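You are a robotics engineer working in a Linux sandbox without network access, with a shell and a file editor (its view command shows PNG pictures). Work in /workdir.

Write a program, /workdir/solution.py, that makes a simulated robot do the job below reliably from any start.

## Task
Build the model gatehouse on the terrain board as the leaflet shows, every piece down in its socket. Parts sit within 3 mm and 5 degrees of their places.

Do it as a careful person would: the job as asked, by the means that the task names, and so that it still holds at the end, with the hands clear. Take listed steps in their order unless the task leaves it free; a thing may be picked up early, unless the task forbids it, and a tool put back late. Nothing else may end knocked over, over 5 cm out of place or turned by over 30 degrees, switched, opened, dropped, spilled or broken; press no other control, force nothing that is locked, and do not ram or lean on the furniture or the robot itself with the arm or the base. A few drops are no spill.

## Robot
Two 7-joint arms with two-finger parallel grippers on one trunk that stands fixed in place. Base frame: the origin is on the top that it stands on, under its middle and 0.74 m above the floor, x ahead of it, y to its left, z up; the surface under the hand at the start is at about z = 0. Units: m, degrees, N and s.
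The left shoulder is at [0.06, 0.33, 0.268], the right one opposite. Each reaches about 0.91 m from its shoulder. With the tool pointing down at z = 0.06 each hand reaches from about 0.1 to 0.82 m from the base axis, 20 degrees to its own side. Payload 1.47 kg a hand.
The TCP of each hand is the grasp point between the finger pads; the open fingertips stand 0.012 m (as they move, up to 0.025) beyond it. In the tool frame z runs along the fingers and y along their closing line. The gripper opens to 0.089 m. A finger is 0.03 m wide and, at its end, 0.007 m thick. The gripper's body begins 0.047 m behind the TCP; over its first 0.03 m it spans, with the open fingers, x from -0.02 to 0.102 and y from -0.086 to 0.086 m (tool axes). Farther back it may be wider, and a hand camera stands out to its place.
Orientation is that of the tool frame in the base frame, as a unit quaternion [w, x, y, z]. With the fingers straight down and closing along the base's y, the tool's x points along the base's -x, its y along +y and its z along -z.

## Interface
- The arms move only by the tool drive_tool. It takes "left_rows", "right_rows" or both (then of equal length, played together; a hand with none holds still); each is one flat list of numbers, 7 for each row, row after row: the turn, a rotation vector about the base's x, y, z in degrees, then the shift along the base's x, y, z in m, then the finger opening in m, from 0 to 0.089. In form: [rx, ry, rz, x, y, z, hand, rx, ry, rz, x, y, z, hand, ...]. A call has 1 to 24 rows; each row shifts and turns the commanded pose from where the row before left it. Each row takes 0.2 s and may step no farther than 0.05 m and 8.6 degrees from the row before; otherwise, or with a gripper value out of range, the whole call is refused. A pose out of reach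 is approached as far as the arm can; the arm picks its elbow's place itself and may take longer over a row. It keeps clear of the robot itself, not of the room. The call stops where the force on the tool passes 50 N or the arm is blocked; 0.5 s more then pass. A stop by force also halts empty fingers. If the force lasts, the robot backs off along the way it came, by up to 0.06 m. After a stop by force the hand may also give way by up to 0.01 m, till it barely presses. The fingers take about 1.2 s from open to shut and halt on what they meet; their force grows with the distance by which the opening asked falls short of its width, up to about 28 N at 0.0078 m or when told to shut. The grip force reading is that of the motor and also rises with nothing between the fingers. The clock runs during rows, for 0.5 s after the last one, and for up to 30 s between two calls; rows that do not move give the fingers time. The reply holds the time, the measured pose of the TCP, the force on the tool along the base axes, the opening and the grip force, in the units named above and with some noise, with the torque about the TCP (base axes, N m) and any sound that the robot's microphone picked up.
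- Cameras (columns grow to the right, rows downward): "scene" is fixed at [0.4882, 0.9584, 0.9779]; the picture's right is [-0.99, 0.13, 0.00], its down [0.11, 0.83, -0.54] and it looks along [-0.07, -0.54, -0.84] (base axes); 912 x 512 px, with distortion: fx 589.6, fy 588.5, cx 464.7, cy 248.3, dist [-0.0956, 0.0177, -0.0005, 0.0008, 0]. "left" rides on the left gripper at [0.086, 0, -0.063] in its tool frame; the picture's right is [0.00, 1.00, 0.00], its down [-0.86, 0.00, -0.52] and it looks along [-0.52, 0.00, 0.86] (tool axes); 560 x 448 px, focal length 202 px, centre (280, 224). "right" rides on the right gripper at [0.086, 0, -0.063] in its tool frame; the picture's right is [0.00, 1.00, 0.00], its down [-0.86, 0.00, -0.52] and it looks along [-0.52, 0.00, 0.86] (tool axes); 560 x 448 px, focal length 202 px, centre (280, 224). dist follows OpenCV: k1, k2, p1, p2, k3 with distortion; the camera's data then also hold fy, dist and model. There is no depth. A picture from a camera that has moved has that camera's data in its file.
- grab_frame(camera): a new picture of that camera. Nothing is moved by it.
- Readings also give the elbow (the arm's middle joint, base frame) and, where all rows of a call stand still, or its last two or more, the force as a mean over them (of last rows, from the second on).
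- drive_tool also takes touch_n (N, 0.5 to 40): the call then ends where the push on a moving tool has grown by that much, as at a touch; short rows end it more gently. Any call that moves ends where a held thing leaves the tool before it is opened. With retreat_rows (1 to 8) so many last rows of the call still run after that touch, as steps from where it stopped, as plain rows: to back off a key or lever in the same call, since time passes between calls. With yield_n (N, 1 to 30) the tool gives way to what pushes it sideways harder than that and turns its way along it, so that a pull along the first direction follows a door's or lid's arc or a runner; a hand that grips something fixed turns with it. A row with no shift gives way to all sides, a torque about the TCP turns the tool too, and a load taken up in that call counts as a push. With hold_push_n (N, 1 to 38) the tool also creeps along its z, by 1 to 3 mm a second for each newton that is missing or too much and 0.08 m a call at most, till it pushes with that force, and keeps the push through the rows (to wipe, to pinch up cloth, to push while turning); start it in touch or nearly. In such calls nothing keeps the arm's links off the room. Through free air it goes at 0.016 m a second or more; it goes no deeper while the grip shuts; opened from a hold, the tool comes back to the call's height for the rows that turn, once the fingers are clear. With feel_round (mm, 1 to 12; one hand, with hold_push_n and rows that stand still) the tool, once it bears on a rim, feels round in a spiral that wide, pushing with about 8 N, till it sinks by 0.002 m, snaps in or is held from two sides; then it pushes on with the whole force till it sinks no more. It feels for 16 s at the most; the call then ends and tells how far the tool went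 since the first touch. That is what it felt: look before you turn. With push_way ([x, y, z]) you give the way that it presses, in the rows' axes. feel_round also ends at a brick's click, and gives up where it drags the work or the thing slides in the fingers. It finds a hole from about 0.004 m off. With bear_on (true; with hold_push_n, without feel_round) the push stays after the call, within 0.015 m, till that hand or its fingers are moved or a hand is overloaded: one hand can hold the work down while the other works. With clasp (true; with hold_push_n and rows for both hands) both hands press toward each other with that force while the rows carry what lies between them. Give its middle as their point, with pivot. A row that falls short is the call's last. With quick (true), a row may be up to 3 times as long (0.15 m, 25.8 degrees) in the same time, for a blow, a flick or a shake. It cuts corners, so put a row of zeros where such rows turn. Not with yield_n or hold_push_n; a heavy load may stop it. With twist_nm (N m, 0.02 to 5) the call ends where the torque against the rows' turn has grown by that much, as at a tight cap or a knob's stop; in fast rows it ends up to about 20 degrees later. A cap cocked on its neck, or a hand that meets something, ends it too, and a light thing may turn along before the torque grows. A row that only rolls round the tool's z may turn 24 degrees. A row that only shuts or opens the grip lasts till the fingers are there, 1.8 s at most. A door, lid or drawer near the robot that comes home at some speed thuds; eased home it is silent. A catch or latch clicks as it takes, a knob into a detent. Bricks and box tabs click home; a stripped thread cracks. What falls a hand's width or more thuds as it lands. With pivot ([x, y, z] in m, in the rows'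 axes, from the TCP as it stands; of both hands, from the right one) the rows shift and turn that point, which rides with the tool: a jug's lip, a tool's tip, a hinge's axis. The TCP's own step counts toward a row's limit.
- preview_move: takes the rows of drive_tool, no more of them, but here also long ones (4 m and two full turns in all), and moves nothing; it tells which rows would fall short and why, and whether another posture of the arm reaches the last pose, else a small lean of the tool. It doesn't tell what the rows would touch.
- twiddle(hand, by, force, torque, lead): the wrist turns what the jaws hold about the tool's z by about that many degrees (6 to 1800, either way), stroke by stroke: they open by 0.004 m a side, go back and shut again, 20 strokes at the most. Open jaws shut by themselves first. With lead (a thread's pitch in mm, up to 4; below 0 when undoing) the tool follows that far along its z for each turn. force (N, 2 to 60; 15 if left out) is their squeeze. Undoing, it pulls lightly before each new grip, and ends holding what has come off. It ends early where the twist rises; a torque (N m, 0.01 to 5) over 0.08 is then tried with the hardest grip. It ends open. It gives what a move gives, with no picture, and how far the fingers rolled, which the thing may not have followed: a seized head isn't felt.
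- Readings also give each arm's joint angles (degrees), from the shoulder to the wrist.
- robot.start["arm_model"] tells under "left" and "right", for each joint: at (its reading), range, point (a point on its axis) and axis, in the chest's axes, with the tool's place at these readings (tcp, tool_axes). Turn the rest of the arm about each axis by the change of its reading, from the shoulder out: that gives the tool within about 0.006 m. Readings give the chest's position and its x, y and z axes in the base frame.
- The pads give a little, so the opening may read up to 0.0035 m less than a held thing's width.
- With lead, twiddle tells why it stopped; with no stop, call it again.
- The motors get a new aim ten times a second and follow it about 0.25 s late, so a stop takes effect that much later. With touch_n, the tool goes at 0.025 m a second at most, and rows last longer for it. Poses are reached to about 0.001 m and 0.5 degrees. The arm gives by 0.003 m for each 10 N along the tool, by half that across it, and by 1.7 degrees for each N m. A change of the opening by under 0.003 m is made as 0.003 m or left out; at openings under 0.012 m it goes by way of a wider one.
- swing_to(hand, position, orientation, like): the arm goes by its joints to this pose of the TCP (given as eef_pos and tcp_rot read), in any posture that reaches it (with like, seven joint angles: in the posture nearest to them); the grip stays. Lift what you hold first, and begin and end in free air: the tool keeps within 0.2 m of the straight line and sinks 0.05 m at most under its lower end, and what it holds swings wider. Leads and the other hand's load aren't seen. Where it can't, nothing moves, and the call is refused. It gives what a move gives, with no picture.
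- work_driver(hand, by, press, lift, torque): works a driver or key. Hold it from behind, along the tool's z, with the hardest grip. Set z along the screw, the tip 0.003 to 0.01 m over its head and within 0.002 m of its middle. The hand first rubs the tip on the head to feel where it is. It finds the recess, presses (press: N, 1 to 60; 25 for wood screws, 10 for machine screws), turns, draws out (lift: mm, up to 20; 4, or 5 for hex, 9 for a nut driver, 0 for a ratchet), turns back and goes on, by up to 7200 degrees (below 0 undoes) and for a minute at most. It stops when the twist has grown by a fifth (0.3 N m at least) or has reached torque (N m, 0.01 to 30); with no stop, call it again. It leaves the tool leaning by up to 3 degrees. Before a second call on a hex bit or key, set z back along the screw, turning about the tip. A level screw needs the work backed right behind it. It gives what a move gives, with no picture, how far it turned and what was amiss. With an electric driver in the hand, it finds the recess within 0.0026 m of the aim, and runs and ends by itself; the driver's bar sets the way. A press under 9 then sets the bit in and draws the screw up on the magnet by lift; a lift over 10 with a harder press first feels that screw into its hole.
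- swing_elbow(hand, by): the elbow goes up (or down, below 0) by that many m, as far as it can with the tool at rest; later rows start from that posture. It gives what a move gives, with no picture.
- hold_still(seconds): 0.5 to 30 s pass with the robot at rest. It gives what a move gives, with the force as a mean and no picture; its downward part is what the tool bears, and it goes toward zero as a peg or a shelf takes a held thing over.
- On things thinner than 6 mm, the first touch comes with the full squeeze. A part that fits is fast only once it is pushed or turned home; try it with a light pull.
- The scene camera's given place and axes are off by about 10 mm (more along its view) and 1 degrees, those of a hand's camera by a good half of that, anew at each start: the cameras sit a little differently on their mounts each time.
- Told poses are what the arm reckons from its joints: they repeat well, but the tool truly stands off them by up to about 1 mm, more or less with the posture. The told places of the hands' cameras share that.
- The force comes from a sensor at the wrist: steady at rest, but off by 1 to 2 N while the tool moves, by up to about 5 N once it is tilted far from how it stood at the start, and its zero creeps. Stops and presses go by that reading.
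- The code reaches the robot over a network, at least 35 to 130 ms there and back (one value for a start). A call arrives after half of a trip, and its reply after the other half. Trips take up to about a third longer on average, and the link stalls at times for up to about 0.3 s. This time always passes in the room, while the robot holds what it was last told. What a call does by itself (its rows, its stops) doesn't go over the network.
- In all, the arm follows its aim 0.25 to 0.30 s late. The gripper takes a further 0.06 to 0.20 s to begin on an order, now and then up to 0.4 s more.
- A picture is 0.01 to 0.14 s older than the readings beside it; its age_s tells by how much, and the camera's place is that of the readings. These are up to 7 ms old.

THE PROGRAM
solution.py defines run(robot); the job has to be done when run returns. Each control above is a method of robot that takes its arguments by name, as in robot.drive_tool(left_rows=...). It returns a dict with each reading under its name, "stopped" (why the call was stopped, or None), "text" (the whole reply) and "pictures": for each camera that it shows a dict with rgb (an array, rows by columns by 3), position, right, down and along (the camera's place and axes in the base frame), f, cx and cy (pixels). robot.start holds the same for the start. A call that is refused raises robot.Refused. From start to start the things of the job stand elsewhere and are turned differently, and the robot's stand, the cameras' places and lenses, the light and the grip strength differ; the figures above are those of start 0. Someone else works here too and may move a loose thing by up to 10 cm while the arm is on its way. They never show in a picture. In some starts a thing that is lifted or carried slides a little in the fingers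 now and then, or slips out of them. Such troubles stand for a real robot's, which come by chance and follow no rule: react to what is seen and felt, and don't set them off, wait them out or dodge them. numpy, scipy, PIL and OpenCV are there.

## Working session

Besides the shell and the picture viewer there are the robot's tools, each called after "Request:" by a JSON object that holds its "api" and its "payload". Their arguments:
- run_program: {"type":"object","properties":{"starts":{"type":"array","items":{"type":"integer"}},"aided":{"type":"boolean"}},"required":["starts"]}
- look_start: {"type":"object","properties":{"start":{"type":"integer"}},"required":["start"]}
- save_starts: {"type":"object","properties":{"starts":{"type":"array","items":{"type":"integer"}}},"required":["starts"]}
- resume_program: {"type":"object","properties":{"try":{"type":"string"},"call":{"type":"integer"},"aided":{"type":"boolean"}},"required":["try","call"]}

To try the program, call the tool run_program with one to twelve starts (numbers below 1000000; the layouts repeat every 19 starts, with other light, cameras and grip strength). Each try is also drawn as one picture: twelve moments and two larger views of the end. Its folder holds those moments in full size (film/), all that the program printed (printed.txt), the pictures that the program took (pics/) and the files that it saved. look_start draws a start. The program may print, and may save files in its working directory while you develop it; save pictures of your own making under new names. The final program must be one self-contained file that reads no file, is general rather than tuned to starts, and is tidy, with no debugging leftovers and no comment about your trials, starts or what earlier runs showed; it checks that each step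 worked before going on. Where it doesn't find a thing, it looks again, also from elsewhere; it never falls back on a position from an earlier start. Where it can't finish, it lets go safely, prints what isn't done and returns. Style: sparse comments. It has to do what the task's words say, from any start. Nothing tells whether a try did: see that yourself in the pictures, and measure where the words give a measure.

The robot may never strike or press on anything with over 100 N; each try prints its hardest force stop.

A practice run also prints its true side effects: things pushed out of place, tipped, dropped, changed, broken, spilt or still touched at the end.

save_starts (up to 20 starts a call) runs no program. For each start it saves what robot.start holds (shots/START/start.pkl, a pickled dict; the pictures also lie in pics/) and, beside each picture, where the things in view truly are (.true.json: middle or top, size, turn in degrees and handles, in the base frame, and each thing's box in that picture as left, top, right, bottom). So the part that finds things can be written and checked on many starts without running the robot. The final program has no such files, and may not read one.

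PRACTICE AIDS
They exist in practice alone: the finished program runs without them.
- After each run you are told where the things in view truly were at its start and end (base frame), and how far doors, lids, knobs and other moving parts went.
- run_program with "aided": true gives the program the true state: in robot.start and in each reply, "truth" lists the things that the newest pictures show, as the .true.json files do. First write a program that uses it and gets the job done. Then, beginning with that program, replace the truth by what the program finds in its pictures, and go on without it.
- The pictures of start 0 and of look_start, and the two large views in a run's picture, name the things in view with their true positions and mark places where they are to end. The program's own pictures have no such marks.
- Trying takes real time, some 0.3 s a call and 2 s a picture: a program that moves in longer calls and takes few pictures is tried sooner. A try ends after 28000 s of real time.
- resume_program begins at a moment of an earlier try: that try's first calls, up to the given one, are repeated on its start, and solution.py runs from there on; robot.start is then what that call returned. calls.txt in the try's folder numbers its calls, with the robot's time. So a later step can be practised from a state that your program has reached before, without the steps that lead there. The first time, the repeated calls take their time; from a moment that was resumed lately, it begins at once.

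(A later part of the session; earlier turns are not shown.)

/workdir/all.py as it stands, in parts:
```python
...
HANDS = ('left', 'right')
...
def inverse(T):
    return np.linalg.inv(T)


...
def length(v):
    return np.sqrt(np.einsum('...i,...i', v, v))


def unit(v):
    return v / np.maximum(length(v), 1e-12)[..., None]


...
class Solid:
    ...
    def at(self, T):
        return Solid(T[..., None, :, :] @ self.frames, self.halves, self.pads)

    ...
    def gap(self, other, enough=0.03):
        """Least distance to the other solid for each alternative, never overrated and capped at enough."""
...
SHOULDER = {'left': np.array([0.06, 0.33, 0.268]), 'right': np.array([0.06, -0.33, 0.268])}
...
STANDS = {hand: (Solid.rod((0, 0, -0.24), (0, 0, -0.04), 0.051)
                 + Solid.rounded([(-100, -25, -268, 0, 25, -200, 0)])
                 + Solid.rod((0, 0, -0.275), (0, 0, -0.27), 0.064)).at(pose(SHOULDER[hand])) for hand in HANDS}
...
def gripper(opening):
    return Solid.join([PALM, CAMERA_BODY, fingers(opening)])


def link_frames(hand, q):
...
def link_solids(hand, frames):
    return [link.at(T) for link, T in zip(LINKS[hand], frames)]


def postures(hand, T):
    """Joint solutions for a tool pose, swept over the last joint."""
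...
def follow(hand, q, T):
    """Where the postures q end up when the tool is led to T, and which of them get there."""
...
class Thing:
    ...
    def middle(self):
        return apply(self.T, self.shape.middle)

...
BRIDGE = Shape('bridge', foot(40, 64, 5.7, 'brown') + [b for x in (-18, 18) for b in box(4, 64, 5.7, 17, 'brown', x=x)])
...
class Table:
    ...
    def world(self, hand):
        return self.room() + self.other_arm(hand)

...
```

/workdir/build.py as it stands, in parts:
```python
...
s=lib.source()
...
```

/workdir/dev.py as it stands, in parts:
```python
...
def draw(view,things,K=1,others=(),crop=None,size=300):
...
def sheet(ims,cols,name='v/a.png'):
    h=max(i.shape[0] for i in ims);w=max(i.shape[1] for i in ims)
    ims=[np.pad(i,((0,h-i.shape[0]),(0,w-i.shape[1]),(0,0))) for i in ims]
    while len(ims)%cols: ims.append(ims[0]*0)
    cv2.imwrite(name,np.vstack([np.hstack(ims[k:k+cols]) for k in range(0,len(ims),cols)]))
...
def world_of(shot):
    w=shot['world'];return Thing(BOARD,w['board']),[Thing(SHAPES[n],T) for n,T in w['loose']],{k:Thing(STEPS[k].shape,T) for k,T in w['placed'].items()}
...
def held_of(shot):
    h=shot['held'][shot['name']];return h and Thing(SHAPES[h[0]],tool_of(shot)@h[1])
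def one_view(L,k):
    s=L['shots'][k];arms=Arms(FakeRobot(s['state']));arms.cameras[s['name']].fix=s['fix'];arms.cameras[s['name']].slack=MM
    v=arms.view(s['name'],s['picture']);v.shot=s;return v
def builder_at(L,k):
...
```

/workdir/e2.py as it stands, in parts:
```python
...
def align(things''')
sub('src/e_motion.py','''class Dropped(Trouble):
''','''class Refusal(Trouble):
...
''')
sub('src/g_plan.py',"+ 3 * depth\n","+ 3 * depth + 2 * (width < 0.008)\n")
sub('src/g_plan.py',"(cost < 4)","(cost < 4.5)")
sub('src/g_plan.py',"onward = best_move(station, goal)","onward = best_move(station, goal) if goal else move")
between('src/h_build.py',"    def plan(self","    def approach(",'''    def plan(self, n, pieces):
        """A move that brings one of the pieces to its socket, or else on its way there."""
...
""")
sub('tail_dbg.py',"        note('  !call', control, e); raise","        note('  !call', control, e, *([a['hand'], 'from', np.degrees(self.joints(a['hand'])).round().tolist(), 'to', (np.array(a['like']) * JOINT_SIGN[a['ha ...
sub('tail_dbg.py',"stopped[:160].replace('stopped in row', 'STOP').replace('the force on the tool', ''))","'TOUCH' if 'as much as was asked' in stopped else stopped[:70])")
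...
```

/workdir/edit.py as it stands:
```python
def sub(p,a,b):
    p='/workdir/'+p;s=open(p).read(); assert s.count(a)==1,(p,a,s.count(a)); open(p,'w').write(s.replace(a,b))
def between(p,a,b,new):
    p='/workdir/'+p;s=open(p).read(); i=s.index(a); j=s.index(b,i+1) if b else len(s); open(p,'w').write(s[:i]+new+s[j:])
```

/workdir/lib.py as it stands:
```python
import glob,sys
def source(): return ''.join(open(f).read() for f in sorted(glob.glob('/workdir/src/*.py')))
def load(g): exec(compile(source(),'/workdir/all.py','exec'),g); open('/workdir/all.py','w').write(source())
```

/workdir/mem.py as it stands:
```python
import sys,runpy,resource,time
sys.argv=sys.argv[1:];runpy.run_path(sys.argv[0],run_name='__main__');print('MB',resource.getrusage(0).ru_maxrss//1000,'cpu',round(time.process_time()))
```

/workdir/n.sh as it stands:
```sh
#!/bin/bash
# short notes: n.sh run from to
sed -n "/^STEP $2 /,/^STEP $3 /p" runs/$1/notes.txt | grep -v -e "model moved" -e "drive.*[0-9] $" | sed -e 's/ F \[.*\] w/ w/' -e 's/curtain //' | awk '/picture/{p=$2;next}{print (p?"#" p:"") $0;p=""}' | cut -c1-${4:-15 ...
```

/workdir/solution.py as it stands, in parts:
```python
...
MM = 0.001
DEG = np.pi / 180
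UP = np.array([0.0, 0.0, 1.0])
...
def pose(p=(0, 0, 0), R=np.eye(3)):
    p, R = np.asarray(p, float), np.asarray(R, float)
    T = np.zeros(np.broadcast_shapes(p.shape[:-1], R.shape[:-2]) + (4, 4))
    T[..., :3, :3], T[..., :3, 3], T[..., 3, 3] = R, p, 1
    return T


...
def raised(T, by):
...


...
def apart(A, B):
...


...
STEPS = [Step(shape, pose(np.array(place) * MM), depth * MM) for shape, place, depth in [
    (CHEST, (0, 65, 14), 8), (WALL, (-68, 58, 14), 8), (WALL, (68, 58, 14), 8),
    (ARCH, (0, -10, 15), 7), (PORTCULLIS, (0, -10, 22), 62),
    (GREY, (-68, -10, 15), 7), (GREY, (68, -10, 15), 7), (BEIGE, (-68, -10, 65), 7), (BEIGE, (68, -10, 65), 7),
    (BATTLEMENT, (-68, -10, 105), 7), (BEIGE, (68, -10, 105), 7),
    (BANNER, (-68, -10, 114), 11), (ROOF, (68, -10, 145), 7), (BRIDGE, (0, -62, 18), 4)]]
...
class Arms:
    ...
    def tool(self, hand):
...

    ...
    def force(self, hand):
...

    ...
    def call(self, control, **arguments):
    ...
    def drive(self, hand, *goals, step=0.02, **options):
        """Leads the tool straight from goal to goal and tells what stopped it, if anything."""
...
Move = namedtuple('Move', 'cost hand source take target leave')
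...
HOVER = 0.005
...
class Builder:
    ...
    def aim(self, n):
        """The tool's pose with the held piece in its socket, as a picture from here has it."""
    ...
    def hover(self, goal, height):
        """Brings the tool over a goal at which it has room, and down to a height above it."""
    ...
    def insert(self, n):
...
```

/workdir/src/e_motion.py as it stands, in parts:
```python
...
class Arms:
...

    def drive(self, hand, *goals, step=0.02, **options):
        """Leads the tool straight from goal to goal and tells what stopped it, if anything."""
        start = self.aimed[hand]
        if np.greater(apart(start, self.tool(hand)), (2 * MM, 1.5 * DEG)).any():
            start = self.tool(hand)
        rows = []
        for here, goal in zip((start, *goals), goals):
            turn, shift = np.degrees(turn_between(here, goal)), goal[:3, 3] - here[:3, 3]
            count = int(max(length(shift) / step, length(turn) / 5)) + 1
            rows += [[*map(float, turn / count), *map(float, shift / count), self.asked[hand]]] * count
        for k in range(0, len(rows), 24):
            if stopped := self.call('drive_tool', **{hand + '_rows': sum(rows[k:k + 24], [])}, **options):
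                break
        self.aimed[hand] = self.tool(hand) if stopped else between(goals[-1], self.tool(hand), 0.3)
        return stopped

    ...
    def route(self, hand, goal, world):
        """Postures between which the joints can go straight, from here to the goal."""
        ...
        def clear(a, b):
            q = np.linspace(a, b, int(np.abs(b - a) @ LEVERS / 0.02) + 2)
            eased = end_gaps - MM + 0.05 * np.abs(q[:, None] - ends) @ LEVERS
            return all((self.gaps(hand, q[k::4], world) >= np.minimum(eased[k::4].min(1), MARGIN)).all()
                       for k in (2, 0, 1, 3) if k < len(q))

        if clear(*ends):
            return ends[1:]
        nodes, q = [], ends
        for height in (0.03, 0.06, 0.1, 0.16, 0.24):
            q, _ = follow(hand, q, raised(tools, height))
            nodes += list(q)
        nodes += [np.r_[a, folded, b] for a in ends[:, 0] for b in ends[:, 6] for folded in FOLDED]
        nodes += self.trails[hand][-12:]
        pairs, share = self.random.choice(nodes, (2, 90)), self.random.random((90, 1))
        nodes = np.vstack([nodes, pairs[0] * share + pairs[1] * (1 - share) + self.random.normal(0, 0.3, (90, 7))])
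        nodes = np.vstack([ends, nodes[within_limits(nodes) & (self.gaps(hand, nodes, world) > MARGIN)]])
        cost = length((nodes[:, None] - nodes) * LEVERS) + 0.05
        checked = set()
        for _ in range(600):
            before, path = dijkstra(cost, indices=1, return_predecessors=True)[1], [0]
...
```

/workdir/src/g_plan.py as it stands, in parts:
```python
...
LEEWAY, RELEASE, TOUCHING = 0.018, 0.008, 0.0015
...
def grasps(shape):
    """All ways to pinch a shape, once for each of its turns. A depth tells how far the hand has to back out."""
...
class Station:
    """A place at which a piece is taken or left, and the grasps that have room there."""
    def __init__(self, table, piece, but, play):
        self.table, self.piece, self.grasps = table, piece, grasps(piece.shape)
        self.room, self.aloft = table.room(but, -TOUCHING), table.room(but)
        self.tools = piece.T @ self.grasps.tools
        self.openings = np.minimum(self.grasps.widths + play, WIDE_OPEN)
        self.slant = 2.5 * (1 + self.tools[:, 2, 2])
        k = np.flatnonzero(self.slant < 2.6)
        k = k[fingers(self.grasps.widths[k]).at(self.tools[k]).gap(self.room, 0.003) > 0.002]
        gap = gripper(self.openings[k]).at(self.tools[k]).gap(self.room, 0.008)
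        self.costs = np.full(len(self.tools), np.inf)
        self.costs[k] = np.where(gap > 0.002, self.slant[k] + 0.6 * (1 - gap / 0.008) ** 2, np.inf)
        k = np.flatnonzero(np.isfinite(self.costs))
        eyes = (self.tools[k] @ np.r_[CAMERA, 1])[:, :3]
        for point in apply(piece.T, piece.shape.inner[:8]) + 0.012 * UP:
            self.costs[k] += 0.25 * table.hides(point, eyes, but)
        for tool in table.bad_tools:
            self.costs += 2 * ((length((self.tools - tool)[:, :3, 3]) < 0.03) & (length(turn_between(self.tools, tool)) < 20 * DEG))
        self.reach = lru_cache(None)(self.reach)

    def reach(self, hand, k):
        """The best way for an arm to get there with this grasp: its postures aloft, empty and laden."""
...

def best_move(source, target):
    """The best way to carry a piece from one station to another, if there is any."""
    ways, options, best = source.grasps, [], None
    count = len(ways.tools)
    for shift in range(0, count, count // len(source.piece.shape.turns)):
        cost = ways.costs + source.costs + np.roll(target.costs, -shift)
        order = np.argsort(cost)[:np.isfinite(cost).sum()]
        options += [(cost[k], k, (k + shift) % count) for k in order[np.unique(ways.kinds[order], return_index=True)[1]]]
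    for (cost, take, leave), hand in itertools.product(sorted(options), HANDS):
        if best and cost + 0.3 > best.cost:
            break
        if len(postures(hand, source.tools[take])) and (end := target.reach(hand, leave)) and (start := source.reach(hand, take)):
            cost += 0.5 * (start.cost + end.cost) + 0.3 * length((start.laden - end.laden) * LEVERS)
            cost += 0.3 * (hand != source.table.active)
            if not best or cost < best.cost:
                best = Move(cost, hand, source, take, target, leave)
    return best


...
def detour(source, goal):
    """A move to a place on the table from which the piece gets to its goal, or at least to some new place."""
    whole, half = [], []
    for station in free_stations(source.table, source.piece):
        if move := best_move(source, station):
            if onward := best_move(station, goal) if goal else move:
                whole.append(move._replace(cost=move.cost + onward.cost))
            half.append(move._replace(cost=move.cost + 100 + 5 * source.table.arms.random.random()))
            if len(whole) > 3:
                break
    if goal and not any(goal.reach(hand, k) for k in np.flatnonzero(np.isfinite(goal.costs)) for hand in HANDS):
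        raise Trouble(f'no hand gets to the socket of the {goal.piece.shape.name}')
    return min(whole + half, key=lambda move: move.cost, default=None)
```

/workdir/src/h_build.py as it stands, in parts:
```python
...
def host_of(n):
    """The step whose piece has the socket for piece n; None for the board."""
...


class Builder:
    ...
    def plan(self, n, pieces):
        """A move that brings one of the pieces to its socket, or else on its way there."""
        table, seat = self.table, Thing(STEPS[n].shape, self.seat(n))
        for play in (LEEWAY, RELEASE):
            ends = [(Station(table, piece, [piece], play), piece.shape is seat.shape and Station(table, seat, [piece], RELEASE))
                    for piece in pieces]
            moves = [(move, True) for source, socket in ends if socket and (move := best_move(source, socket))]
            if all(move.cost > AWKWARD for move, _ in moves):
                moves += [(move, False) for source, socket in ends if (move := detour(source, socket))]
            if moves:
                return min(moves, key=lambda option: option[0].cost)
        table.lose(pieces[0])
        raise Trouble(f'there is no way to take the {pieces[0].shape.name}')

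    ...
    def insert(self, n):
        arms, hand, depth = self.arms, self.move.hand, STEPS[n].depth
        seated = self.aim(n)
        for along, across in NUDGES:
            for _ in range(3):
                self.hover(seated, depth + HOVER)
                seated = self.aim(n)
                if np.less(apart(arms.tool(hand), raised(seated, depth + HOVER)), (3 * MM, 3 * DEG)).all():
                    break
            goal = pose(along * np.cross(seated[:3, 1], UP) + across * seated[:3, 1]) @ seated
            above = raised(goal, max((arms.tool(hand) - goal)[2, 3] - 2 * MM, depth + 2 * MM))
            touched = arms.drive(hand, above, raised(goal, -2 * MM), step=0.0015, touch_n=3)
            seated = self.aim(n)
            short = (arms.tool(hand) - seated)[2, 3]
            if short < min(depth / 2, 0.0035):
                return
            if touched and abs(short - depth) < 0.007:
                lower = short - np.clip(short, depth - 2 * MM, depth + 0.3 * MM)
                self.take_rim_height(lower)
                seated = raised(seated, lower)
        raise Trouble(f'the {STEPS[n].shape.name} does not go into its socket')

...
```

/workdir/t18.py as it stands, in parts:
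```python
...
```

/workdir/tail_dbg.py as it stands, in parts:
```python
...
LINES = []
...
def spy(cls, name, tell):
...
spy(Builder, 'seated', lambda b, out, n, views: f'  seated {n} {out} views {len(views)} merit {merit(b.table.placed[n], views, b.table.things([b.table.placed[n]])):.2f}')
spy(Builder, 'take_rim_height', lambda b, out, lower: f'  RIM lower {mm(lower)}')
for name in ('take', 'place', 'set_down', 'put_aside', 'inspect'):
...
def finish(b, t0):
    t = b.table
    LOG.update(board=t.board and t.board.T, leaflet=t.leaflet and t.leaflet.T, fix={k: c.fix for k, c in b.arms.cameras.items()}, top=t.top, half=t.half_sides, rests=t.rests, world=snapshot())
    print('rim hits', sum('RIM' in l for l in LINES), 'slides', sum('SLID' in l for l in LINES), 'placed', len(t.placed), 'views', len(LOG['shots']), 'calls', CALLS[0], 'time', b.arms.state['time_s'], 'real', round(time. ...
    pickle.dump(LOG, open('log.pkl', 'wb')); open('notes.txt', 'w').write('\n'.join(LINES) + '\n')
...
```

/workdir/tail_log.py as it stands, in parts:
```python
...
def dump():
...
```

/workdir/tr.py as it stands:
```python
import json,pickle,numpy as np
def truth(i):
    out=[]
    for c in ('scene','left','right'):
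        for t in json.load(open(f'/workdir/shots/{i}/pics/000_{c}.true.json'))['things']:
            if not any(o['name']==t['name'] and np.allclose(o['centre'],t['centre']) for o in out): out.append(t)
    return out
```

```bash
cd /workdir && export OMP_NUM_THREADS=1 && cat > t35.py <<'E'
from dev import *
import sys
L=pickle.load(open(sys.argv[1]+'/log.pkl','rb'))
ims=[]
for k in map(int,sys.argv[2:]):
    v=one_view(L,k);s=L['shots'][k];b,loose,placed=world_of(s)
    h=Thing(held_of(s).shape,s['held_fit']) if 'held_fit' in s else None
    T=[x for x in [h,b,*placed.values(),*loose] if x]
    ims+=[draw(v,[],crop=h,size=600),draw(v,T,crop=h,size=600)]
    tr=[t for t in s['truth'] if t['name'] in ('wooden bridge','terrain board') or length(np.array(t['centre'])-h.middle)<.01]
    for t in tr: print(k,t['name'],t['centre'],t['yaw'],t['foot_top_z'])
    print('model board',b.middle.round(4),np.degrees(np.arctan2(b.T[1,0],b.T[0,0])).round(2),'held',h.middle.round(4),np.degrees(np.arctan2(h.T[1,0],h.T[0,0])).round(2))
sheet(ims,2)
E
python3 t35.py runs/017_start3 125 127
```

```text
125 wooden bridge [0.286, 0.21, 0.029] 45.0 [0.021, 0.038]
125 terrain board [0.329, 0.166, 0.011] -135.0 [0.0, 0.022]
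model board [0.3285 0.1662 0.0105] -134.98 held [0.2847 0.2102 0.03  ] -134.75
127 wooden bridge [0.286, 0.21, 0.03] 45.0 [0.021, 0.039]
127 terrain board [0.329, 0.166, 0.011] -135.0 [0.0, 0.022]
model board [0.3285 0.1661 0.0105] -134.99 held [0.2849 0.2099 0.0301] -135.28
```

View /workdir/v/a.png

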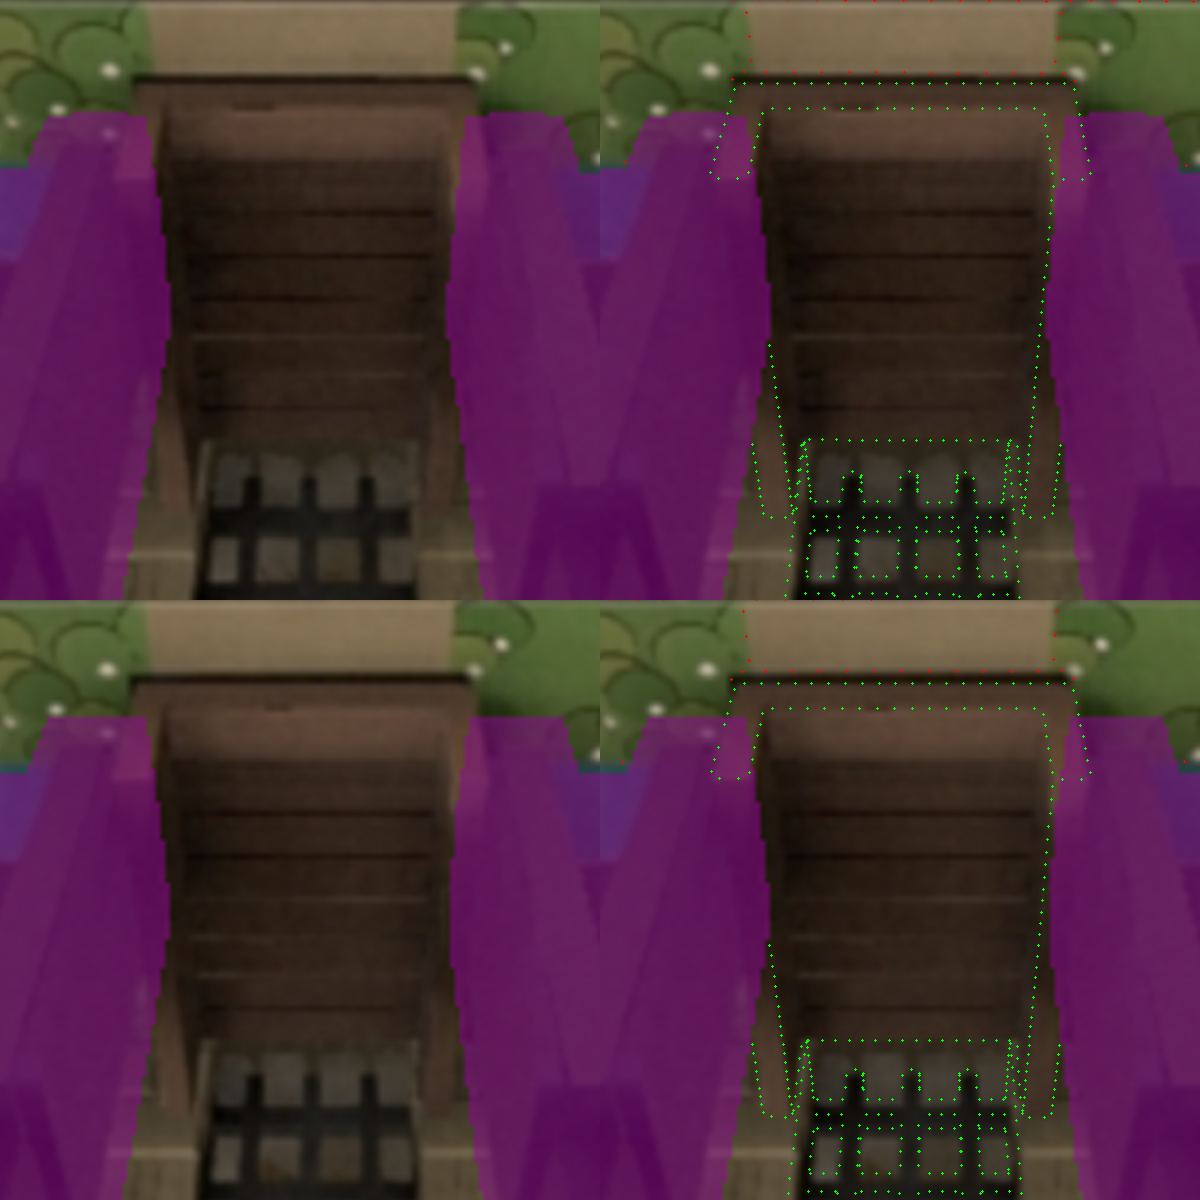

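```bash
cd /workdir && grep -n grab_frame runs/017_start3/calls.txt | sed -n '120,124p' | cut -c1-200; n=$(grep -n grab_frame runs/017_start3/calls.txt | sed -n '123p' | cut -d: -f1); sed -n "$((n-4)),$((n+4))p" runs/017_start3/calls.txt | cut -c1-260; cat build.py
```

```text
502:502 771.6 s grab_frame
505:505 776.7 s grab_frame
512:512 787.1 s grab_frame
515:515 793.9 s grab_frame
518:518 797.5 s grab_frame
511 787.0 s hold_still
512 787.1 s grab_frame
513 792.8 s drive_tool
514 793.8 s hold_still
515 793.9 s grab_frame
516 796.3 s drive_tool
517 797.4 s hold_still
518 797.5 s grab_frame
519 798.6 s drive_tool
import sys,lib
s=lib.source()
for f in sys.argv[1:]: s+=open(f).read()
open('/workdir/solution.py','w').write(s.rstrip()+'\n')
compile(s,'x','exec');print(len(s.splitlines()),'lines')
```

```bash
cd /workdir && cat > exp_ins.py <<'E'
import sys
sys.path.insert(0,'/workdir')
from dev import *
def mm(v): return np.round(np.asarray(v)*1000,1).tolist()
def run(robot):
    L=pickle.load(open('/workdir/runs/017_start3/log.pkl','rb'));b=builder_at(L,124);del L
    a=b.arms;a.robot=robot;a.state=robot.start;hand='left';a.asked[hand]=0.;a.grasped=.04;a.aimed[hand]=a.tool(hand)
    b.move=Move(0,hand,None,0,None,0);n=13;depth=STEPS[n].depth
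    def short(seated): return round((a.tool(hand)-seated)[2,3]*1000,1)
    offs=[(1.6,0),(-1.6,0),(0,1.6),(0,-1.6),(1.2,1.2),(-1.2,-1.2)]
    for method in ('wiggle','feel','push'):
        for along,across in offs:
            seated=b.aim(n);b.hover(seated,depth+HOVER);seated=b.aim(n);board0=b.table.board.T.copy();h0=a.held[hand].T.copy()
            goal=pose(MM*(along*np.cross(seated[:3,1],UP)+across*seated[:3,1]))@seated
            a.drive(hand,raised(goal,depth+2*MM),raised(goal,-2*MM),step=.0015,touch_n=3);s0=short(seated);t0=a.state['time_s'];txt=''
            if s0>2:
                here=a.tool(hand)
                if method=='wiggle':
                    A=np.arange(1,23)*50*DEG;r=np.minimum(A/A[13],1)*2.2*MM
                    pts=np.vstack([[0,0,0],np.c_[r*np.cos(A),r*np.sin(A),0*A-1.2*MM]]);rows=[[0,0,0,*map(float,d),0.] for d in np.diff(pts,axis=0)]
                    txt=a.call('drive_tool',left_rows=sum(rows,[]))
                elif method=='feel':
                    txt=a.call('drive_tool',left_rows=[0.]*7,hold_push_n=6,feel_round=3,push_way=[0,0,-1])
                else:
                    A=np.arange(1,23)*50*DEG;r=np.minimum(A/A[13],1)*2.2*MM
                    pts=np.vstack([[0,0,0],np.c_[r*np.cos(A),r*np.sin(A),0*A]]);rows=[[0,0,0,*map(float,d),0.] for d in np.diff(pts,axis=0)]
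                    txt=a.call('drive_tool',left_rows=sum(rows,[]),hold_push_n=3,push_way=[0,0,-1])
                a.aimed[hand]=a.tool(hand)
            s1=short(seated);F=a.force(hand).round(1).tolist();dt=a.state['time_s']-t0;lat=mm((a.tool(hand)-seated)[:2,3]);full=a.state['text']
            s2=short(b.aim(n))
            print(method,along,across,'short',s0,s1,s2,'lat',lat,'F',F,'dt %.1f'%dt,'board',mm((b.table.board.T-board0)[:2,3]),'held',mm((a.held[hand].T-h0)[:3,3]),round(apart(h0,a.held[hand].T)[1]/DEG,1),txt[:150])
            a.drive(hand,raised(a.tool(hand),.009))
        print(full[:700] if method=='feel' else '')
E
cp exp_ins.py solution.py
```

```text
(no output)
```

Request:
{"api": "resume_program", "payload": {"try": "017_start3", "call": 514, "aided": true}}

```text
start 3: the program crashed; ended at 1026 s after 169 calls; force stops 0; side effects: gh bridge is still touched; picture: runs/018_start3/film.png
truly, at the start (base frame, m): grey tower storey middle [0.573, 0.233, 0.029], turned 123.0 degrees; grey tower storey middle [0.269, -0.055, 0.029], turned 152.0 degrees; beige tower storey middle [0.579, 0.55, 0.024], turned 80.0 degrees; beige tower storey middle [0.158, -0.04, 0.024], turned 146.0 degrees; battlement middle [0.718, 0.258, 0.015], turned 166.0 degrees; yellow banner middle [0.592, 0.401, 0.039], turned -128.0 degrees; red roof middle [0.192, -0.273, 0.029], turned 160.0 degrees; gate arch middle [0.514, 0.302, 0.035], turned 105.0 degrees; portcullis middle [0.486, 0.402, 0.044], turned -110.0 degrees; curtain wall middle [0.63, 0.497, 0.027], turned -36.0 degrees; curtain wall middle [0.078, -0.095, 0.027], turned -136.0 degrees; wooden bridge middle [0.214, -0.171, 0.009], turned -37.0 degrees; treasure chest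 middle [0.004, -0.132, 0.014], turned 86.0 degrees; terrain board middle [0.329, 0.166, 0.011], turned -135.0 degrees; gatehouse leaflet middle [0.611, -0.023, 0.133], turned -137.0 degrees; slotted block middle [0.487, 0.402, 0.012], turned -110.0 degrees
truly, at the end (base frame, m): grey tower storey middle [0.274, 0.126, 0.044], turned 45.0 degrees; grey tower storey middle [0.371, 0.222, 0.044], turned -135.0 degrees; beige tower storey middle [0.275, 0.126, 0.089], turned 45.0 degrees; beige tower storey middle [0.276, 0.126, 0.129], turned -135.0 degrees; beige tower storey middle [0.371, 0.221, 0.089], turned 45.0 degrees; battlement middle [0.371, 0.222, 0.12], turned 135.0 degrees; yellow banner middle [0.371, 0.222, 0.153], turned -135.0 degrees; red roof middle [0.275, 0.126, 0.174], turned 135.0 degrees; gate arch middle [0.322, 0.174, 0.05], turned -135.0 degrees; portcullis middle [0.322, 0.174, 0.062], turned 45.0 degrees; curtain wall middle [0.418, 0.174, 0.041], turned -135.0 degrees; curtain wall middle [0.322, 0.079, 0.041], turned -135.0 degrees; wooden bridge middle [0.291, 0.21, 0.037], turned 45.0 degrees; treasure chest middle [0.375, 0.121, 0.028], turned -135.0 degrees; terrain board middle [0.329, 0.167, 0.011], turned -135.0 degrees; slotted block middle [0.487, 0.402, 0.012], turned -110.0 degrees
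t 4.1 1.3 1.2 lat [1.1, -1.0] F [0.3, 0.1, 0.7] dt 7.9 board [-0.2, 0.0] held [0.0, 0.0, 0.0] 0.0 stopped in row 1 (left hand): it sank and bears again, or is held from two sides; the commanded pose is now the measured one
feel 1.2 1.2 short 4.2 1.2 0.7 lat [-0.4, -0.8] F [1.3, 1.3, 1.7] dt 6.1 board [0.2, -0.2] held [0.0, 0.0, 0.0] 0.0 stopped in row 1 (left hand): it sank and bears again, or is held from two sides; the commanded pose is now the measured one
feel -1.2 -1.2 short 0.5 0.5 0.3 lat [-1.1, -0.0] F [0.6, 0.6, 0.9] dt 0.0 board [-0.0, 0.0] held [0.0, 0.0, 0.0] 0.0 
time_s: 966.4
left_eef_pos: [0.2731, 0.2218, 0.0517]
left_tcp_rot: [-0.002, 0.383, 0.924, -0.001]
left_contact_force: [0.6, 0.6, 0.9]
left_moment: [-0.06, 0.12, -0.02]
left_grip_width: 0.0401
left_grip_force: 27.1
left_joint angles: [12.2, -25.7, 19.8, 174.3, 16.7, 31.3, 150.8]
left_elbow: [-0.025, 0.3299, 0.553]
right_eef_pos: [0.36, -0.3291, 0.5675]
right_tcp_rot: [-0.001, 1.0, 0.001, -0.001]
right_contact_force: [-0.1, -0.2, -0.4]
right_moment: [0.0, 0.0, 0.0]
right_grip_width: 0.0305
right_grip_force: 0.1
right_joint angles: [0.3, -14.5, -0.2, 72.0, 0.1, 122.6, 0.1]
right_elbow: [0.0369, -0.3302, 0.565]
left joints allow a turn about the tool's z of: [360.0, -30.0]
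chest position: [0.0, 
push 1.6 0 short 1.3 1.3 1.4 lat [1.2, -1.4] F [0.7, 0.4, 0.6] dt 0.0 board [0.2, -0.0] held [0.0, 0.0, 0.0] 0.0 
push -1.6 0 short 0.4 0.4 -0.8 lat [-1.4, 0.9] F [0.7, 0.4, 0.8] dt 0.0 board [-0.1, 0.2] held [0.0, 0.0, 0.0] 0.0 
push 0 1.6 short 4.2 0.8 0.5 lat [0.6, 0.8] F [-7.5, -6.7, 3.5] dt 5.0 board [0.1, 0.1] held [0.0, 0.0, 0.0] 0.0 
push 0 -1.6 short 4.0 0.4 0.0 lat [-0.2, -0.1] F [-1.9, 0.9, 2.0] dt 5.0 board [-0.0, -0.2] held [0.0, 0.0, 0.0] 0.0 
push 1.2 1.2 short 4.6 1.5 1.1 lat [3.2, -2.1] F [-4.4, -9.0, 1.8] dt 5.0 board [0.1, 0.5] held [-1.3, -0.3, -1.0] 3.1 
Traceback (most recent call last):
  File "solution.py", line 13, in run
    seated=b.aim(n);b.hover(seated,depth+HOVER);seated=b.aim(n);board0=b.table.board.T.copy();h0=a.held[hand].T.copy()
                    ~~~~~~~^^^^^^^^^^^^^^^^^^^^
  File "/workdir/all.py", line 1632, in hover
    raise Trouble(f'the {arms.held[hand].shape.name} sits badly in the fingers')
dev.Trouble: the bridge sits badly in the fingers
```

```bash
cd /workdir && grep -e ^wiggle -e ^feel runs/018_start3/printed.txt | cut -c1-200
```

```text
wiggle 1.6 0 short 4.4 1.6 1.3 lat [0.4, 0.0] F [-3.5, 2.5, 1.5] dt 5.0 board [0.1, 0.3] held [0.0, 0.0, 0.0] 0.0 
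wiggle -1.6 0 short 3.8 1.9 1.4 lat [0.4, 0.8] F [-5.0, -5.1, 0.3] dt 5.0 board [-0.1, 0.1] held [0.0, 0.0, 0.0] 0.0 
wiggle 0 1.6 short 4.4 2.2 2.0 lat [0.7, 0.8] F [-9.4, -7.6, 2.4] dt 4.9 board [0.3, 0.3] held [0.0, 0.0, 0.0] 0.0 
wiggle 0 -1.6 short 3.4 1.2 1.5 lat [0.1, 0.2] F [-4.9, -2.4, 1.0] dt 4.9 board [0.3, -0.2] held [0.0, 0.0, 0.0] 0.0 
wiggle 1.2 1.2 short 4.8 3.6 3.6 lat [0.7, 0.5] F [-10.4, -4.2, 6.2] dt 5.0 board [-0.2, -0.1] held [0.0, 0.0, 0.0] 0.0 
wiggle -1.2 -1.2 short 3.3 1.8 1.4 lat [0.4, 0.7] F [-0.6, -1.7, 0.3] dt 5.0 board [-0.2, 0.1] held [0.0, 0.0, 0.0] 0.0 
feel 1.6 0 short 4.1 2.7 2.2 lat [-0.8, 1.1] F [0.3, -5.4, 2.1] dt 17.2 board [0.0, 0.2] held [0.0, 0.0, 0.0] 0.0 
feel -1.6 0 short 4.5 0.4 -0.1 lat [-1.1, -0.6] F [0.9, 0.5, 0.9] dt 6.6 board [0.1, -0.0] held [0.0, 0.0, 0.0] 0.0 stopped in row 1 (left hand): it sank and bears again, or is held from two sides; th
feel 0 1.6 short 5.0 1.5 0.9 lat [-0.6, 1.1] F [0.3, -0.2, 1.4] dt 7.1 board [-0.1, -0.0] held [0.0, 0.0, 0.0] 0.0 stopped in row 1 (left hand): it sank and bears again, or is held from two sides; the
feel 0 -1.6 short 4.1 1.3 1.2 lat [1.1, -1.0] F [0.3, 0.1, 0.7] dt 7.9 board [-0.2, 0.0] held [0.0, 0.0, 0.0] 0.0 stopped in row 1 (left hand): it sank and bears again, or is held from two sides; the 
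feel 1.2 1.2 short 4.2 1.2 0.7 lat [-0.4, -0.8] F [1.3, 1.3, 1.7] dt 6.1 board [0.2, -0.2] held [0.0, 0.0, 0.0] 0.0 stopped in row 1 (left hand): it sank and bears again, or is held from two sides; th
feel -1.2 -1.2 short 0.5 0.5 0.3 lat [-1.1, -0.0] F [0.6, 0.6, 0.9] dt 0.0 board [-0.0, 0.0] held [0.0, 0.0, 0.0] 0.0 
```

```bash
cd /workdir && export OMP_NUM_THREADS=1 && python3 build.py >/dev/null && sed -n 376,388p runs/017_start5/notes.txt | cut -c1-150; cat > t34.py <<'E'
from dev import *
import sys
L=pickle.load(open('runs/017_start5/log.pkl','rb'));b=builder_at(L,int(sys.argv[1]));t=b.table;a=b.arms
pickle.dump(dict(L,shots=[dict(s,picture=dict(s['picture'],rgb=s['picture']['rgb'] if i in (0,1) else np.zeros((2,2,3)))) for i,s in enumerate(L['shots'])]),open('l5.pkl','wb'))
seat=Thing(BRIDGE,b.seat(13));P=[x for x in t.loose if x.shape is BRIDGE];print(seat.T[:3,3])
S=Station(t,seat,P,RELEASE);K=np.flatnonzero(np.isfinite(S.costs));print(len(K))
for k in K:
  for h in HANDS:
    r=S.reach(h,k)
    if r:
        g=inverse(seat.T)@S.tools[k];q=postures(h,S.tools[k]);F=link_frames(h,r.laden[None]);tool=gripper(np.array(.048)).at(F[-1]);links=link_solids(h,F)
        print(h,k,(g[:3,3]*1000).round(1),g[:3,0].round(2),g[:3,2].round(2),round(S.costs[k],2),round(S.grasps.costs[k],2),round(r.cost,2),'gap',gripper(S.openings[k]).at(S.tools[k]).gap(S.room).round(4),np.degrees(r.laden).round(),F[-1][0,:3,3].round(3),
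          [round(x.gap(y)[0]*1000) for x in (tool,links[4],links[5]) for y in (STANDS[h],links[0],links[1])])
E
python3 t34.py 123
```

```text
  model moved [-0.6, -0.4, -0.0] -0.1 rest [-0.0, 0.0, -0.8] [-0.2, -0.5, -0.0] ev 0.75
  seated 12 True views 1 merit 0.65
STEP 13 bridge t=804 left cost 11.4 at [0.44, 0.07, 0.01] grasp [0.0, 24.0, 33.8] z [0.0, 0.0, -1.0] final True
  picture 122 left
  sees bridge True [-0.1, -1.5, 0.0] 0.7 0.81
  drive [-0.1, -1.5, -80.2] miss [-0.4, -0.4, 0.1] [0.1, 0.1, -0.1] F [-0.4, -0.3, -0.2] w 58.0 
  picture 123 left
  sees bridge True [-0.1, 0.8, 0.0] -0.1 0.79
  drive [0.3, 1.2, -25.8] miss [0.3, 0.0, 0.6] [0.1, 0.1, -0.0] F [-0.4, -0.4, 0.0] w 58.0 
  drive [0.0, 0.0, 110.0] miss [-0.1, 0.3, -0.3] [0.0, 0.0, 0.0] F [-0.8, -0.3, -0.5] w 40.0 
! place Trouble there is no clear way
  picture 124 left
  held kept [-0.0, -0.2, 1.2] [0.0, 0.1, 0.0] ev [0.77, 0.87] true-fit [0.6, 0.1, -1.5] zspan 0.0
[0.20216014 0.3005327  0.01710263]
125
left 6833 [  0.  -16.   33.8] [ 0.  1. -0.] [ 0.  0. -1.] 1.64 2.13 4.97 gap [0.0041] [ -90.  -59.   37.  161. -148.  -75.  101.] [0.186 0.301 0.181] [28, 18, 30, 30, 30, 30, 30, 30, 30]
left 6834 [ -0.  -16.   37.8] [ 0.  1. -0.] [ 0.  0. -1.] 1.64 3.79 4.96 gap [0.0041] [ -91.  -59.   37.  162. -147.  -74.  101.] [0.186 0.301 0.175] [26, 18, 30, 30, 30, 30, 30, 30, 30]
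left 6842 [  0.  -20.   33.8] [ 0.  1. -0.] [ 0.  0. -1.] 1.55 2.39 6.73 gap [0.0058] [ -94.  -62.   37.  162. -147.  -77.   97.] [0.182 0.301 0.181] [25, 14, 30, 30, 30, 30, 30, 30, 30]
left 6843 [  0.  -20.   37.8] [ 0.  1. -0.] [ 0.  0. -1.] 1.0 4.12 6.73 gap [0.008] [ -95.  -63.   37.  163. -146.  -76.   96.] [0.182 0.301 0.175] [22, 14, 30, 30, 30, 30, 30, 30, 30]
left 6851 [ -0.  -24.   33.8] [ 0.  1. -0.] [ 0.  0. -1.] 0.55 2.9 15.12 gap [0.0058] [ -90.  -58.   38.  166. -146.  -70.   99.] [0.178 0.301 0.151] [13, 10, 30, 30, 30, 30, 30, 30, 30]
left 6852 [  0.  -24.   37.8] [ 0.  1. -0.] [ 0.  0. -1.] 0.5 4.8 15.11 gap [0.0098] [ -90.  -59.   38.  166. -146.  -71.   99.] [0.178 0.301 0.155] [13, 10, 30, 30, 30, 30, 30, 30, 30]
```

```bash
cd /workdir && export OMP_NUM_THREADS=1 && python3 - <<'E'
from edit import *
sub('src/e_motion.py','''        nodes, q = [], ends
        for height in (0.03, 0.06, 0.1, 0.16, 0.24):
            q, _ = follow(hand, q, raised(tools, height))
            nodes += list(q)
''','''        nodes, outward = [], unit((tools[:, :3, 3] - SHOULDER[hand]) * [1, 1, 0])
        for way in (UP, UP + outward / 2):
            q = ends
            for height in (0.03, 0.06, 0.1, 0.16, 0.24):
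                q, _ = follow(hand, q, pose(height * way) @ tools)
                nodes += list(q)
''')
E
cat > t36.py <<'E'
from dev import *
L=pickle.load(open('l5.pkl','rb'));b=builder_at(L,124);t=b.table;a=b.arms;h='left'
seat=Thing(BRIDGE,b.seat(13));S=Station(t,seat,[],RELEASE);G=S.grasps
for k in (6833,6842,6851):
    a.held[h]=Thing(BRIDGE,inverse(G.tools[k]));r=S.reach(h,k)
    for i in range(3):
        t0=time.time()
        try: q=a.route(h,r.laden,t.world(h));print(k,len(q),round(time.time()-t0,1),np.degrees(q).round().astype(int).tolist() if i==0 else '')
        except Trouble as e: print(k,e,round(time.time()-t0,1))
E
python3 t36.py
```

```text
6833 2 0.2 [[-92, -58, 28, 146, -156, -89, 103], [-90, -59, 37, 161, -148, -75, 101]]
6833 2 0.3 
6833 2 0.2 
6842 2 0.2 [[-97, -61, 28, 147, -156, -91, 99], [-94, -62, 37, 162, -147, -77, 97]]
6842 2 0.2 
6842 2 0.2 
6851 there is no clear way 1.0
6851 there is no clear way 1.1
6851 there is no clear way 1.2
```

```bash
cd /workdir && export OMP_NUM_THREADS=1 && python3 - <<'E'
from edit import *
sub('src/g_plan.py','''        options += [(cost[k], k, (k + shift) % count) for k in order[np.unique(ways.kinds[order], return_index=True)[1]]]
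''','''        for kind in np.unique(ways.kinds[order]):
            options += [(cost[k], k, (k + shift) % count) for k in order[ways.kinds[order] == kind][:variants]]
''')
sub('src/g_plan.py','def best_move(source, target):','def best_move(source, target, variants=1):')
sub('src/g_plan.py','if onward := best_move(station, goal) if goal else move:','if onward := best_move(station, goal, 4) if goal else move:')
sub('src/h_build.py','(move := best_move(source, socket))','(move := best_move(source, socket, 4))')
sub('src/g_plan.py','0.6 * (1 - gap / 0.008) ** 2','1.5 * (1 - gap / 0.008) ** 2')
E
python3 mem.py t18.py 5 7 2 & python3 mem.py t18.py 9 4 8; wait
```

```text
9 ches:r1.9 curt:l1.3 curt:l3.1/-30 gate:l1.3 port:l4.1 grey:r2.2 grey:l2.6/15 beig:l1.1 beig:l0.9 batt:l1.2 beig:l1.2/-15 bann:l2.9/-30 roof:l1.4 brid:l4.9/-15 41
5 ches:l2.1 curt:l1.1 curt:l0.9 gate:l1.6/-15 port:l4.5 grey:l2.7 grey:r2.1 beig:l1.8/-15 beig:l1.3/-15 batt:l1.3/-15 beig:l2.0/-30 bann:l2.9/15 roof:l1.5 brid:l6.9 52
4 ches:r1.8 curt:l1.1 curt:l1.2 gate:l1.2 port:l4.1 grey:r2.2 grey:l2.3 beig:l1.1 beig:l0.8 batt:l2.0/-30 beig:l1.0 bann:l2.9/-30 roof:l1.5 brid:l5.5 32
7 ches:r1.7 curt:r0.9 curt:r1.0 gate:l2.3/-15 port:r4.7 grey:r2.0 grey:r3.2/15 beig:r0.9 beig:r0.8 batt:r1.0 beig:r0.9 bann:r3.3/15 roof:r1.4 brid:r7.6/30> brid:r3.0 33
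8 ches:r1.7 curt:r0.9 curt:l1.2 gate:l1.2 port:l5.5/-30 grey:l1.8 grey:l1.8 beig:l0.8 beig:l0.9 batt:l1.0 beig:l1.0 bann:l2.9/15 roof:r1.8 brid:r4.3/30 27
MB 431 cpu 100
2 ches:l1.9 curt:l1.0 curt:l1.0 gate:l1.4/-15 port:l4.1 grey:l2.0 grey:l2.1 beig:l1.1 beig:l1.2 batt:l1.7/15 beig:r1.9/-15 bann:l3.3/-30 roof:l1.5 brid:l5.3/15 39
MB 442 cpu 124
```

```bash
cd /workdir && export OMP_NUM_THREADS=1 && python3 - <<'E'
from edit import *
sub('src/e_motion.py','''    def drive(self, hand''','''    def feel_round(self, hand):
        self.call('drive_tool', **{hand + '_rows': [0.0] * 7}, hold_push_n=6, feel_round=3, push_way=[0, 0, -1])
        self.aimed[hand] = self.tool(hand)

    def drive(self, hand''')
sub('src/h_build.py','''            seated = self.aim(n)
            short = (arms.tool(hand) - seated)[2, 3]
            if short < min(depth / 2, 0.0035):
                return
''','''            seated = self.aim(n)
            if touched and host_of(n) is None and home < (arms.tool(hand) - seated)[2, 3] < depth + 1.5 * MM:
                arms.feel_round(hand)
                seated = self.aim(n)
            short = (arms.tool(hand) - seated)[2, 3]
            if short < home:
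                return
''')
sub('src/h_build.py','''        seated = self.aim(n)
        for along''','''        seated, home = self.aim(n), min(depth / 2, 0.0035)
        for along''')
sub('tail_dbg.py',"spy(Builder, 'take_rim","spy(Arms, 'feel_round', lambda a, out, hand: f'  FEEL {a.force(hand).round(1).tolist()} {a.state[\"stopped\"]}')\nspy(Builder, 'take_rim")
sub('tail_dbg.py',"'slides',","'feels', sum('FEEL' in l for l in LINES), 'slides',")
E
python3 build.py tail_dbg.py; ./n.sh 017_start7 3 6 150 | grep -v "held kept" | head -40
```

```text
1944 lines
STEP 3 gate arch t=399 left cost 2.3 at [0.02, -0.18, 0.03] grasp [0.0, 0.2, 41.2] z [-0.0, -0.26, -0.97] final True
! take Trouble there is no clear way
#72  seated 0 True views 2 merit 0.62
  seated 1 True views 2 merit 0.81
  seated 2 True views 2 merit 0.75
  done inspect
STEP 3 gate arch t=420 right cost 3.0 at [0.02, -0.18, 0.03] grasp [0.0, 0.2, 73.2] z [-0.0, -0.26, -0.97] final True
#73  sees gate arch True [-0.1, 1.6, 0.0] 0.3 0.76
#74  sees gate arch True [-0.9, 0.6, -0.0] 0.5 0.66
#75  held SLID [1.6, -0.0, 5.9] [0.1, -0.4, -0.0] ev [0.8, 0.95] true-fit [-1.6, 0.7, -0.1] zspan -0.0
  drive [0.5, 0.1, -13.8] miss [-0.1, -0.2, 3.3] [0.1, -0.0, -0.1] w 78.0 TOUCH
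#78  seated 3 True views 1 merit 0.87
STEP 4 portcullis t=470 right cost 4.2 at [0.14, -0.13, 0.04] grasp [0.0, -12.0, 89.8] z [0.0, 0.0, -1.0] final True
#79  sees portcullis True [0.2, -0.1, 0.0] -0.2 0.75
#80  sees portcullis True [0.2, 0.0, 0.0] 0.1 0.76
  drive [0.3, 0.1, -69.2] miss [0.3, -0.1, 3.3] [0.2, -0.0, 0.1] w 40.0 TOUCH
#84  seated 4 True views 1 merit 0.71
STEP 5 grey storey t=512 right cost 1.9 at [0.54, -0.19, 0.03] grasp [0.0, 28.0, 48.2] z [0.0, 0.0, -1.0] final True
#85  sees grey storey True [-1.3, 1.2, 0.0] -0.5 0.84
#86  sees grey storey True [-0.1, 0.0, 0.0] -0.0 0.79
  drive [-0.6, 0.1, -13.8] miss [-0.4, 0.1, 8.4] [-0.3, 0.0, -0.3] w 51.9 TOUCH
  RIM lower 0.0
  drive [-0.3, -0.5, -14.3] miss [-0.2, 0.4, 9.0] [0.3, 0.2, 0.2] w 51.9 TOUCH
  RIM lower 0.0
  drive [0.2, -0.7, -14.2] miss [0.6, -0.3, 9.7] [-0.2, -0.1, 0.3] w 51.9 TOUCH
  RIM lower 0.1
  drive [0.1, -0.3, -13.6] miss [0.0, 0.3, 9.2] [-0.2, -0.1, -0.2] w 51.9 TOUCH
  RIM lower 0.2
  drive [-2.5, 2.1, -13.4] miss [0.2, -0.2, 2.5] [0.2, 0.1, -0.1] w 51.9 TOUCH
#98  seated 5 True views 1 merit 0.88
STEP 6 grey storey t=579 right cost 3.2 at [0.16, -0.25, 0.03] grasp [33.9, -0.0, 47.5] z [-0.26, 0.0, -0.97] final True
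```

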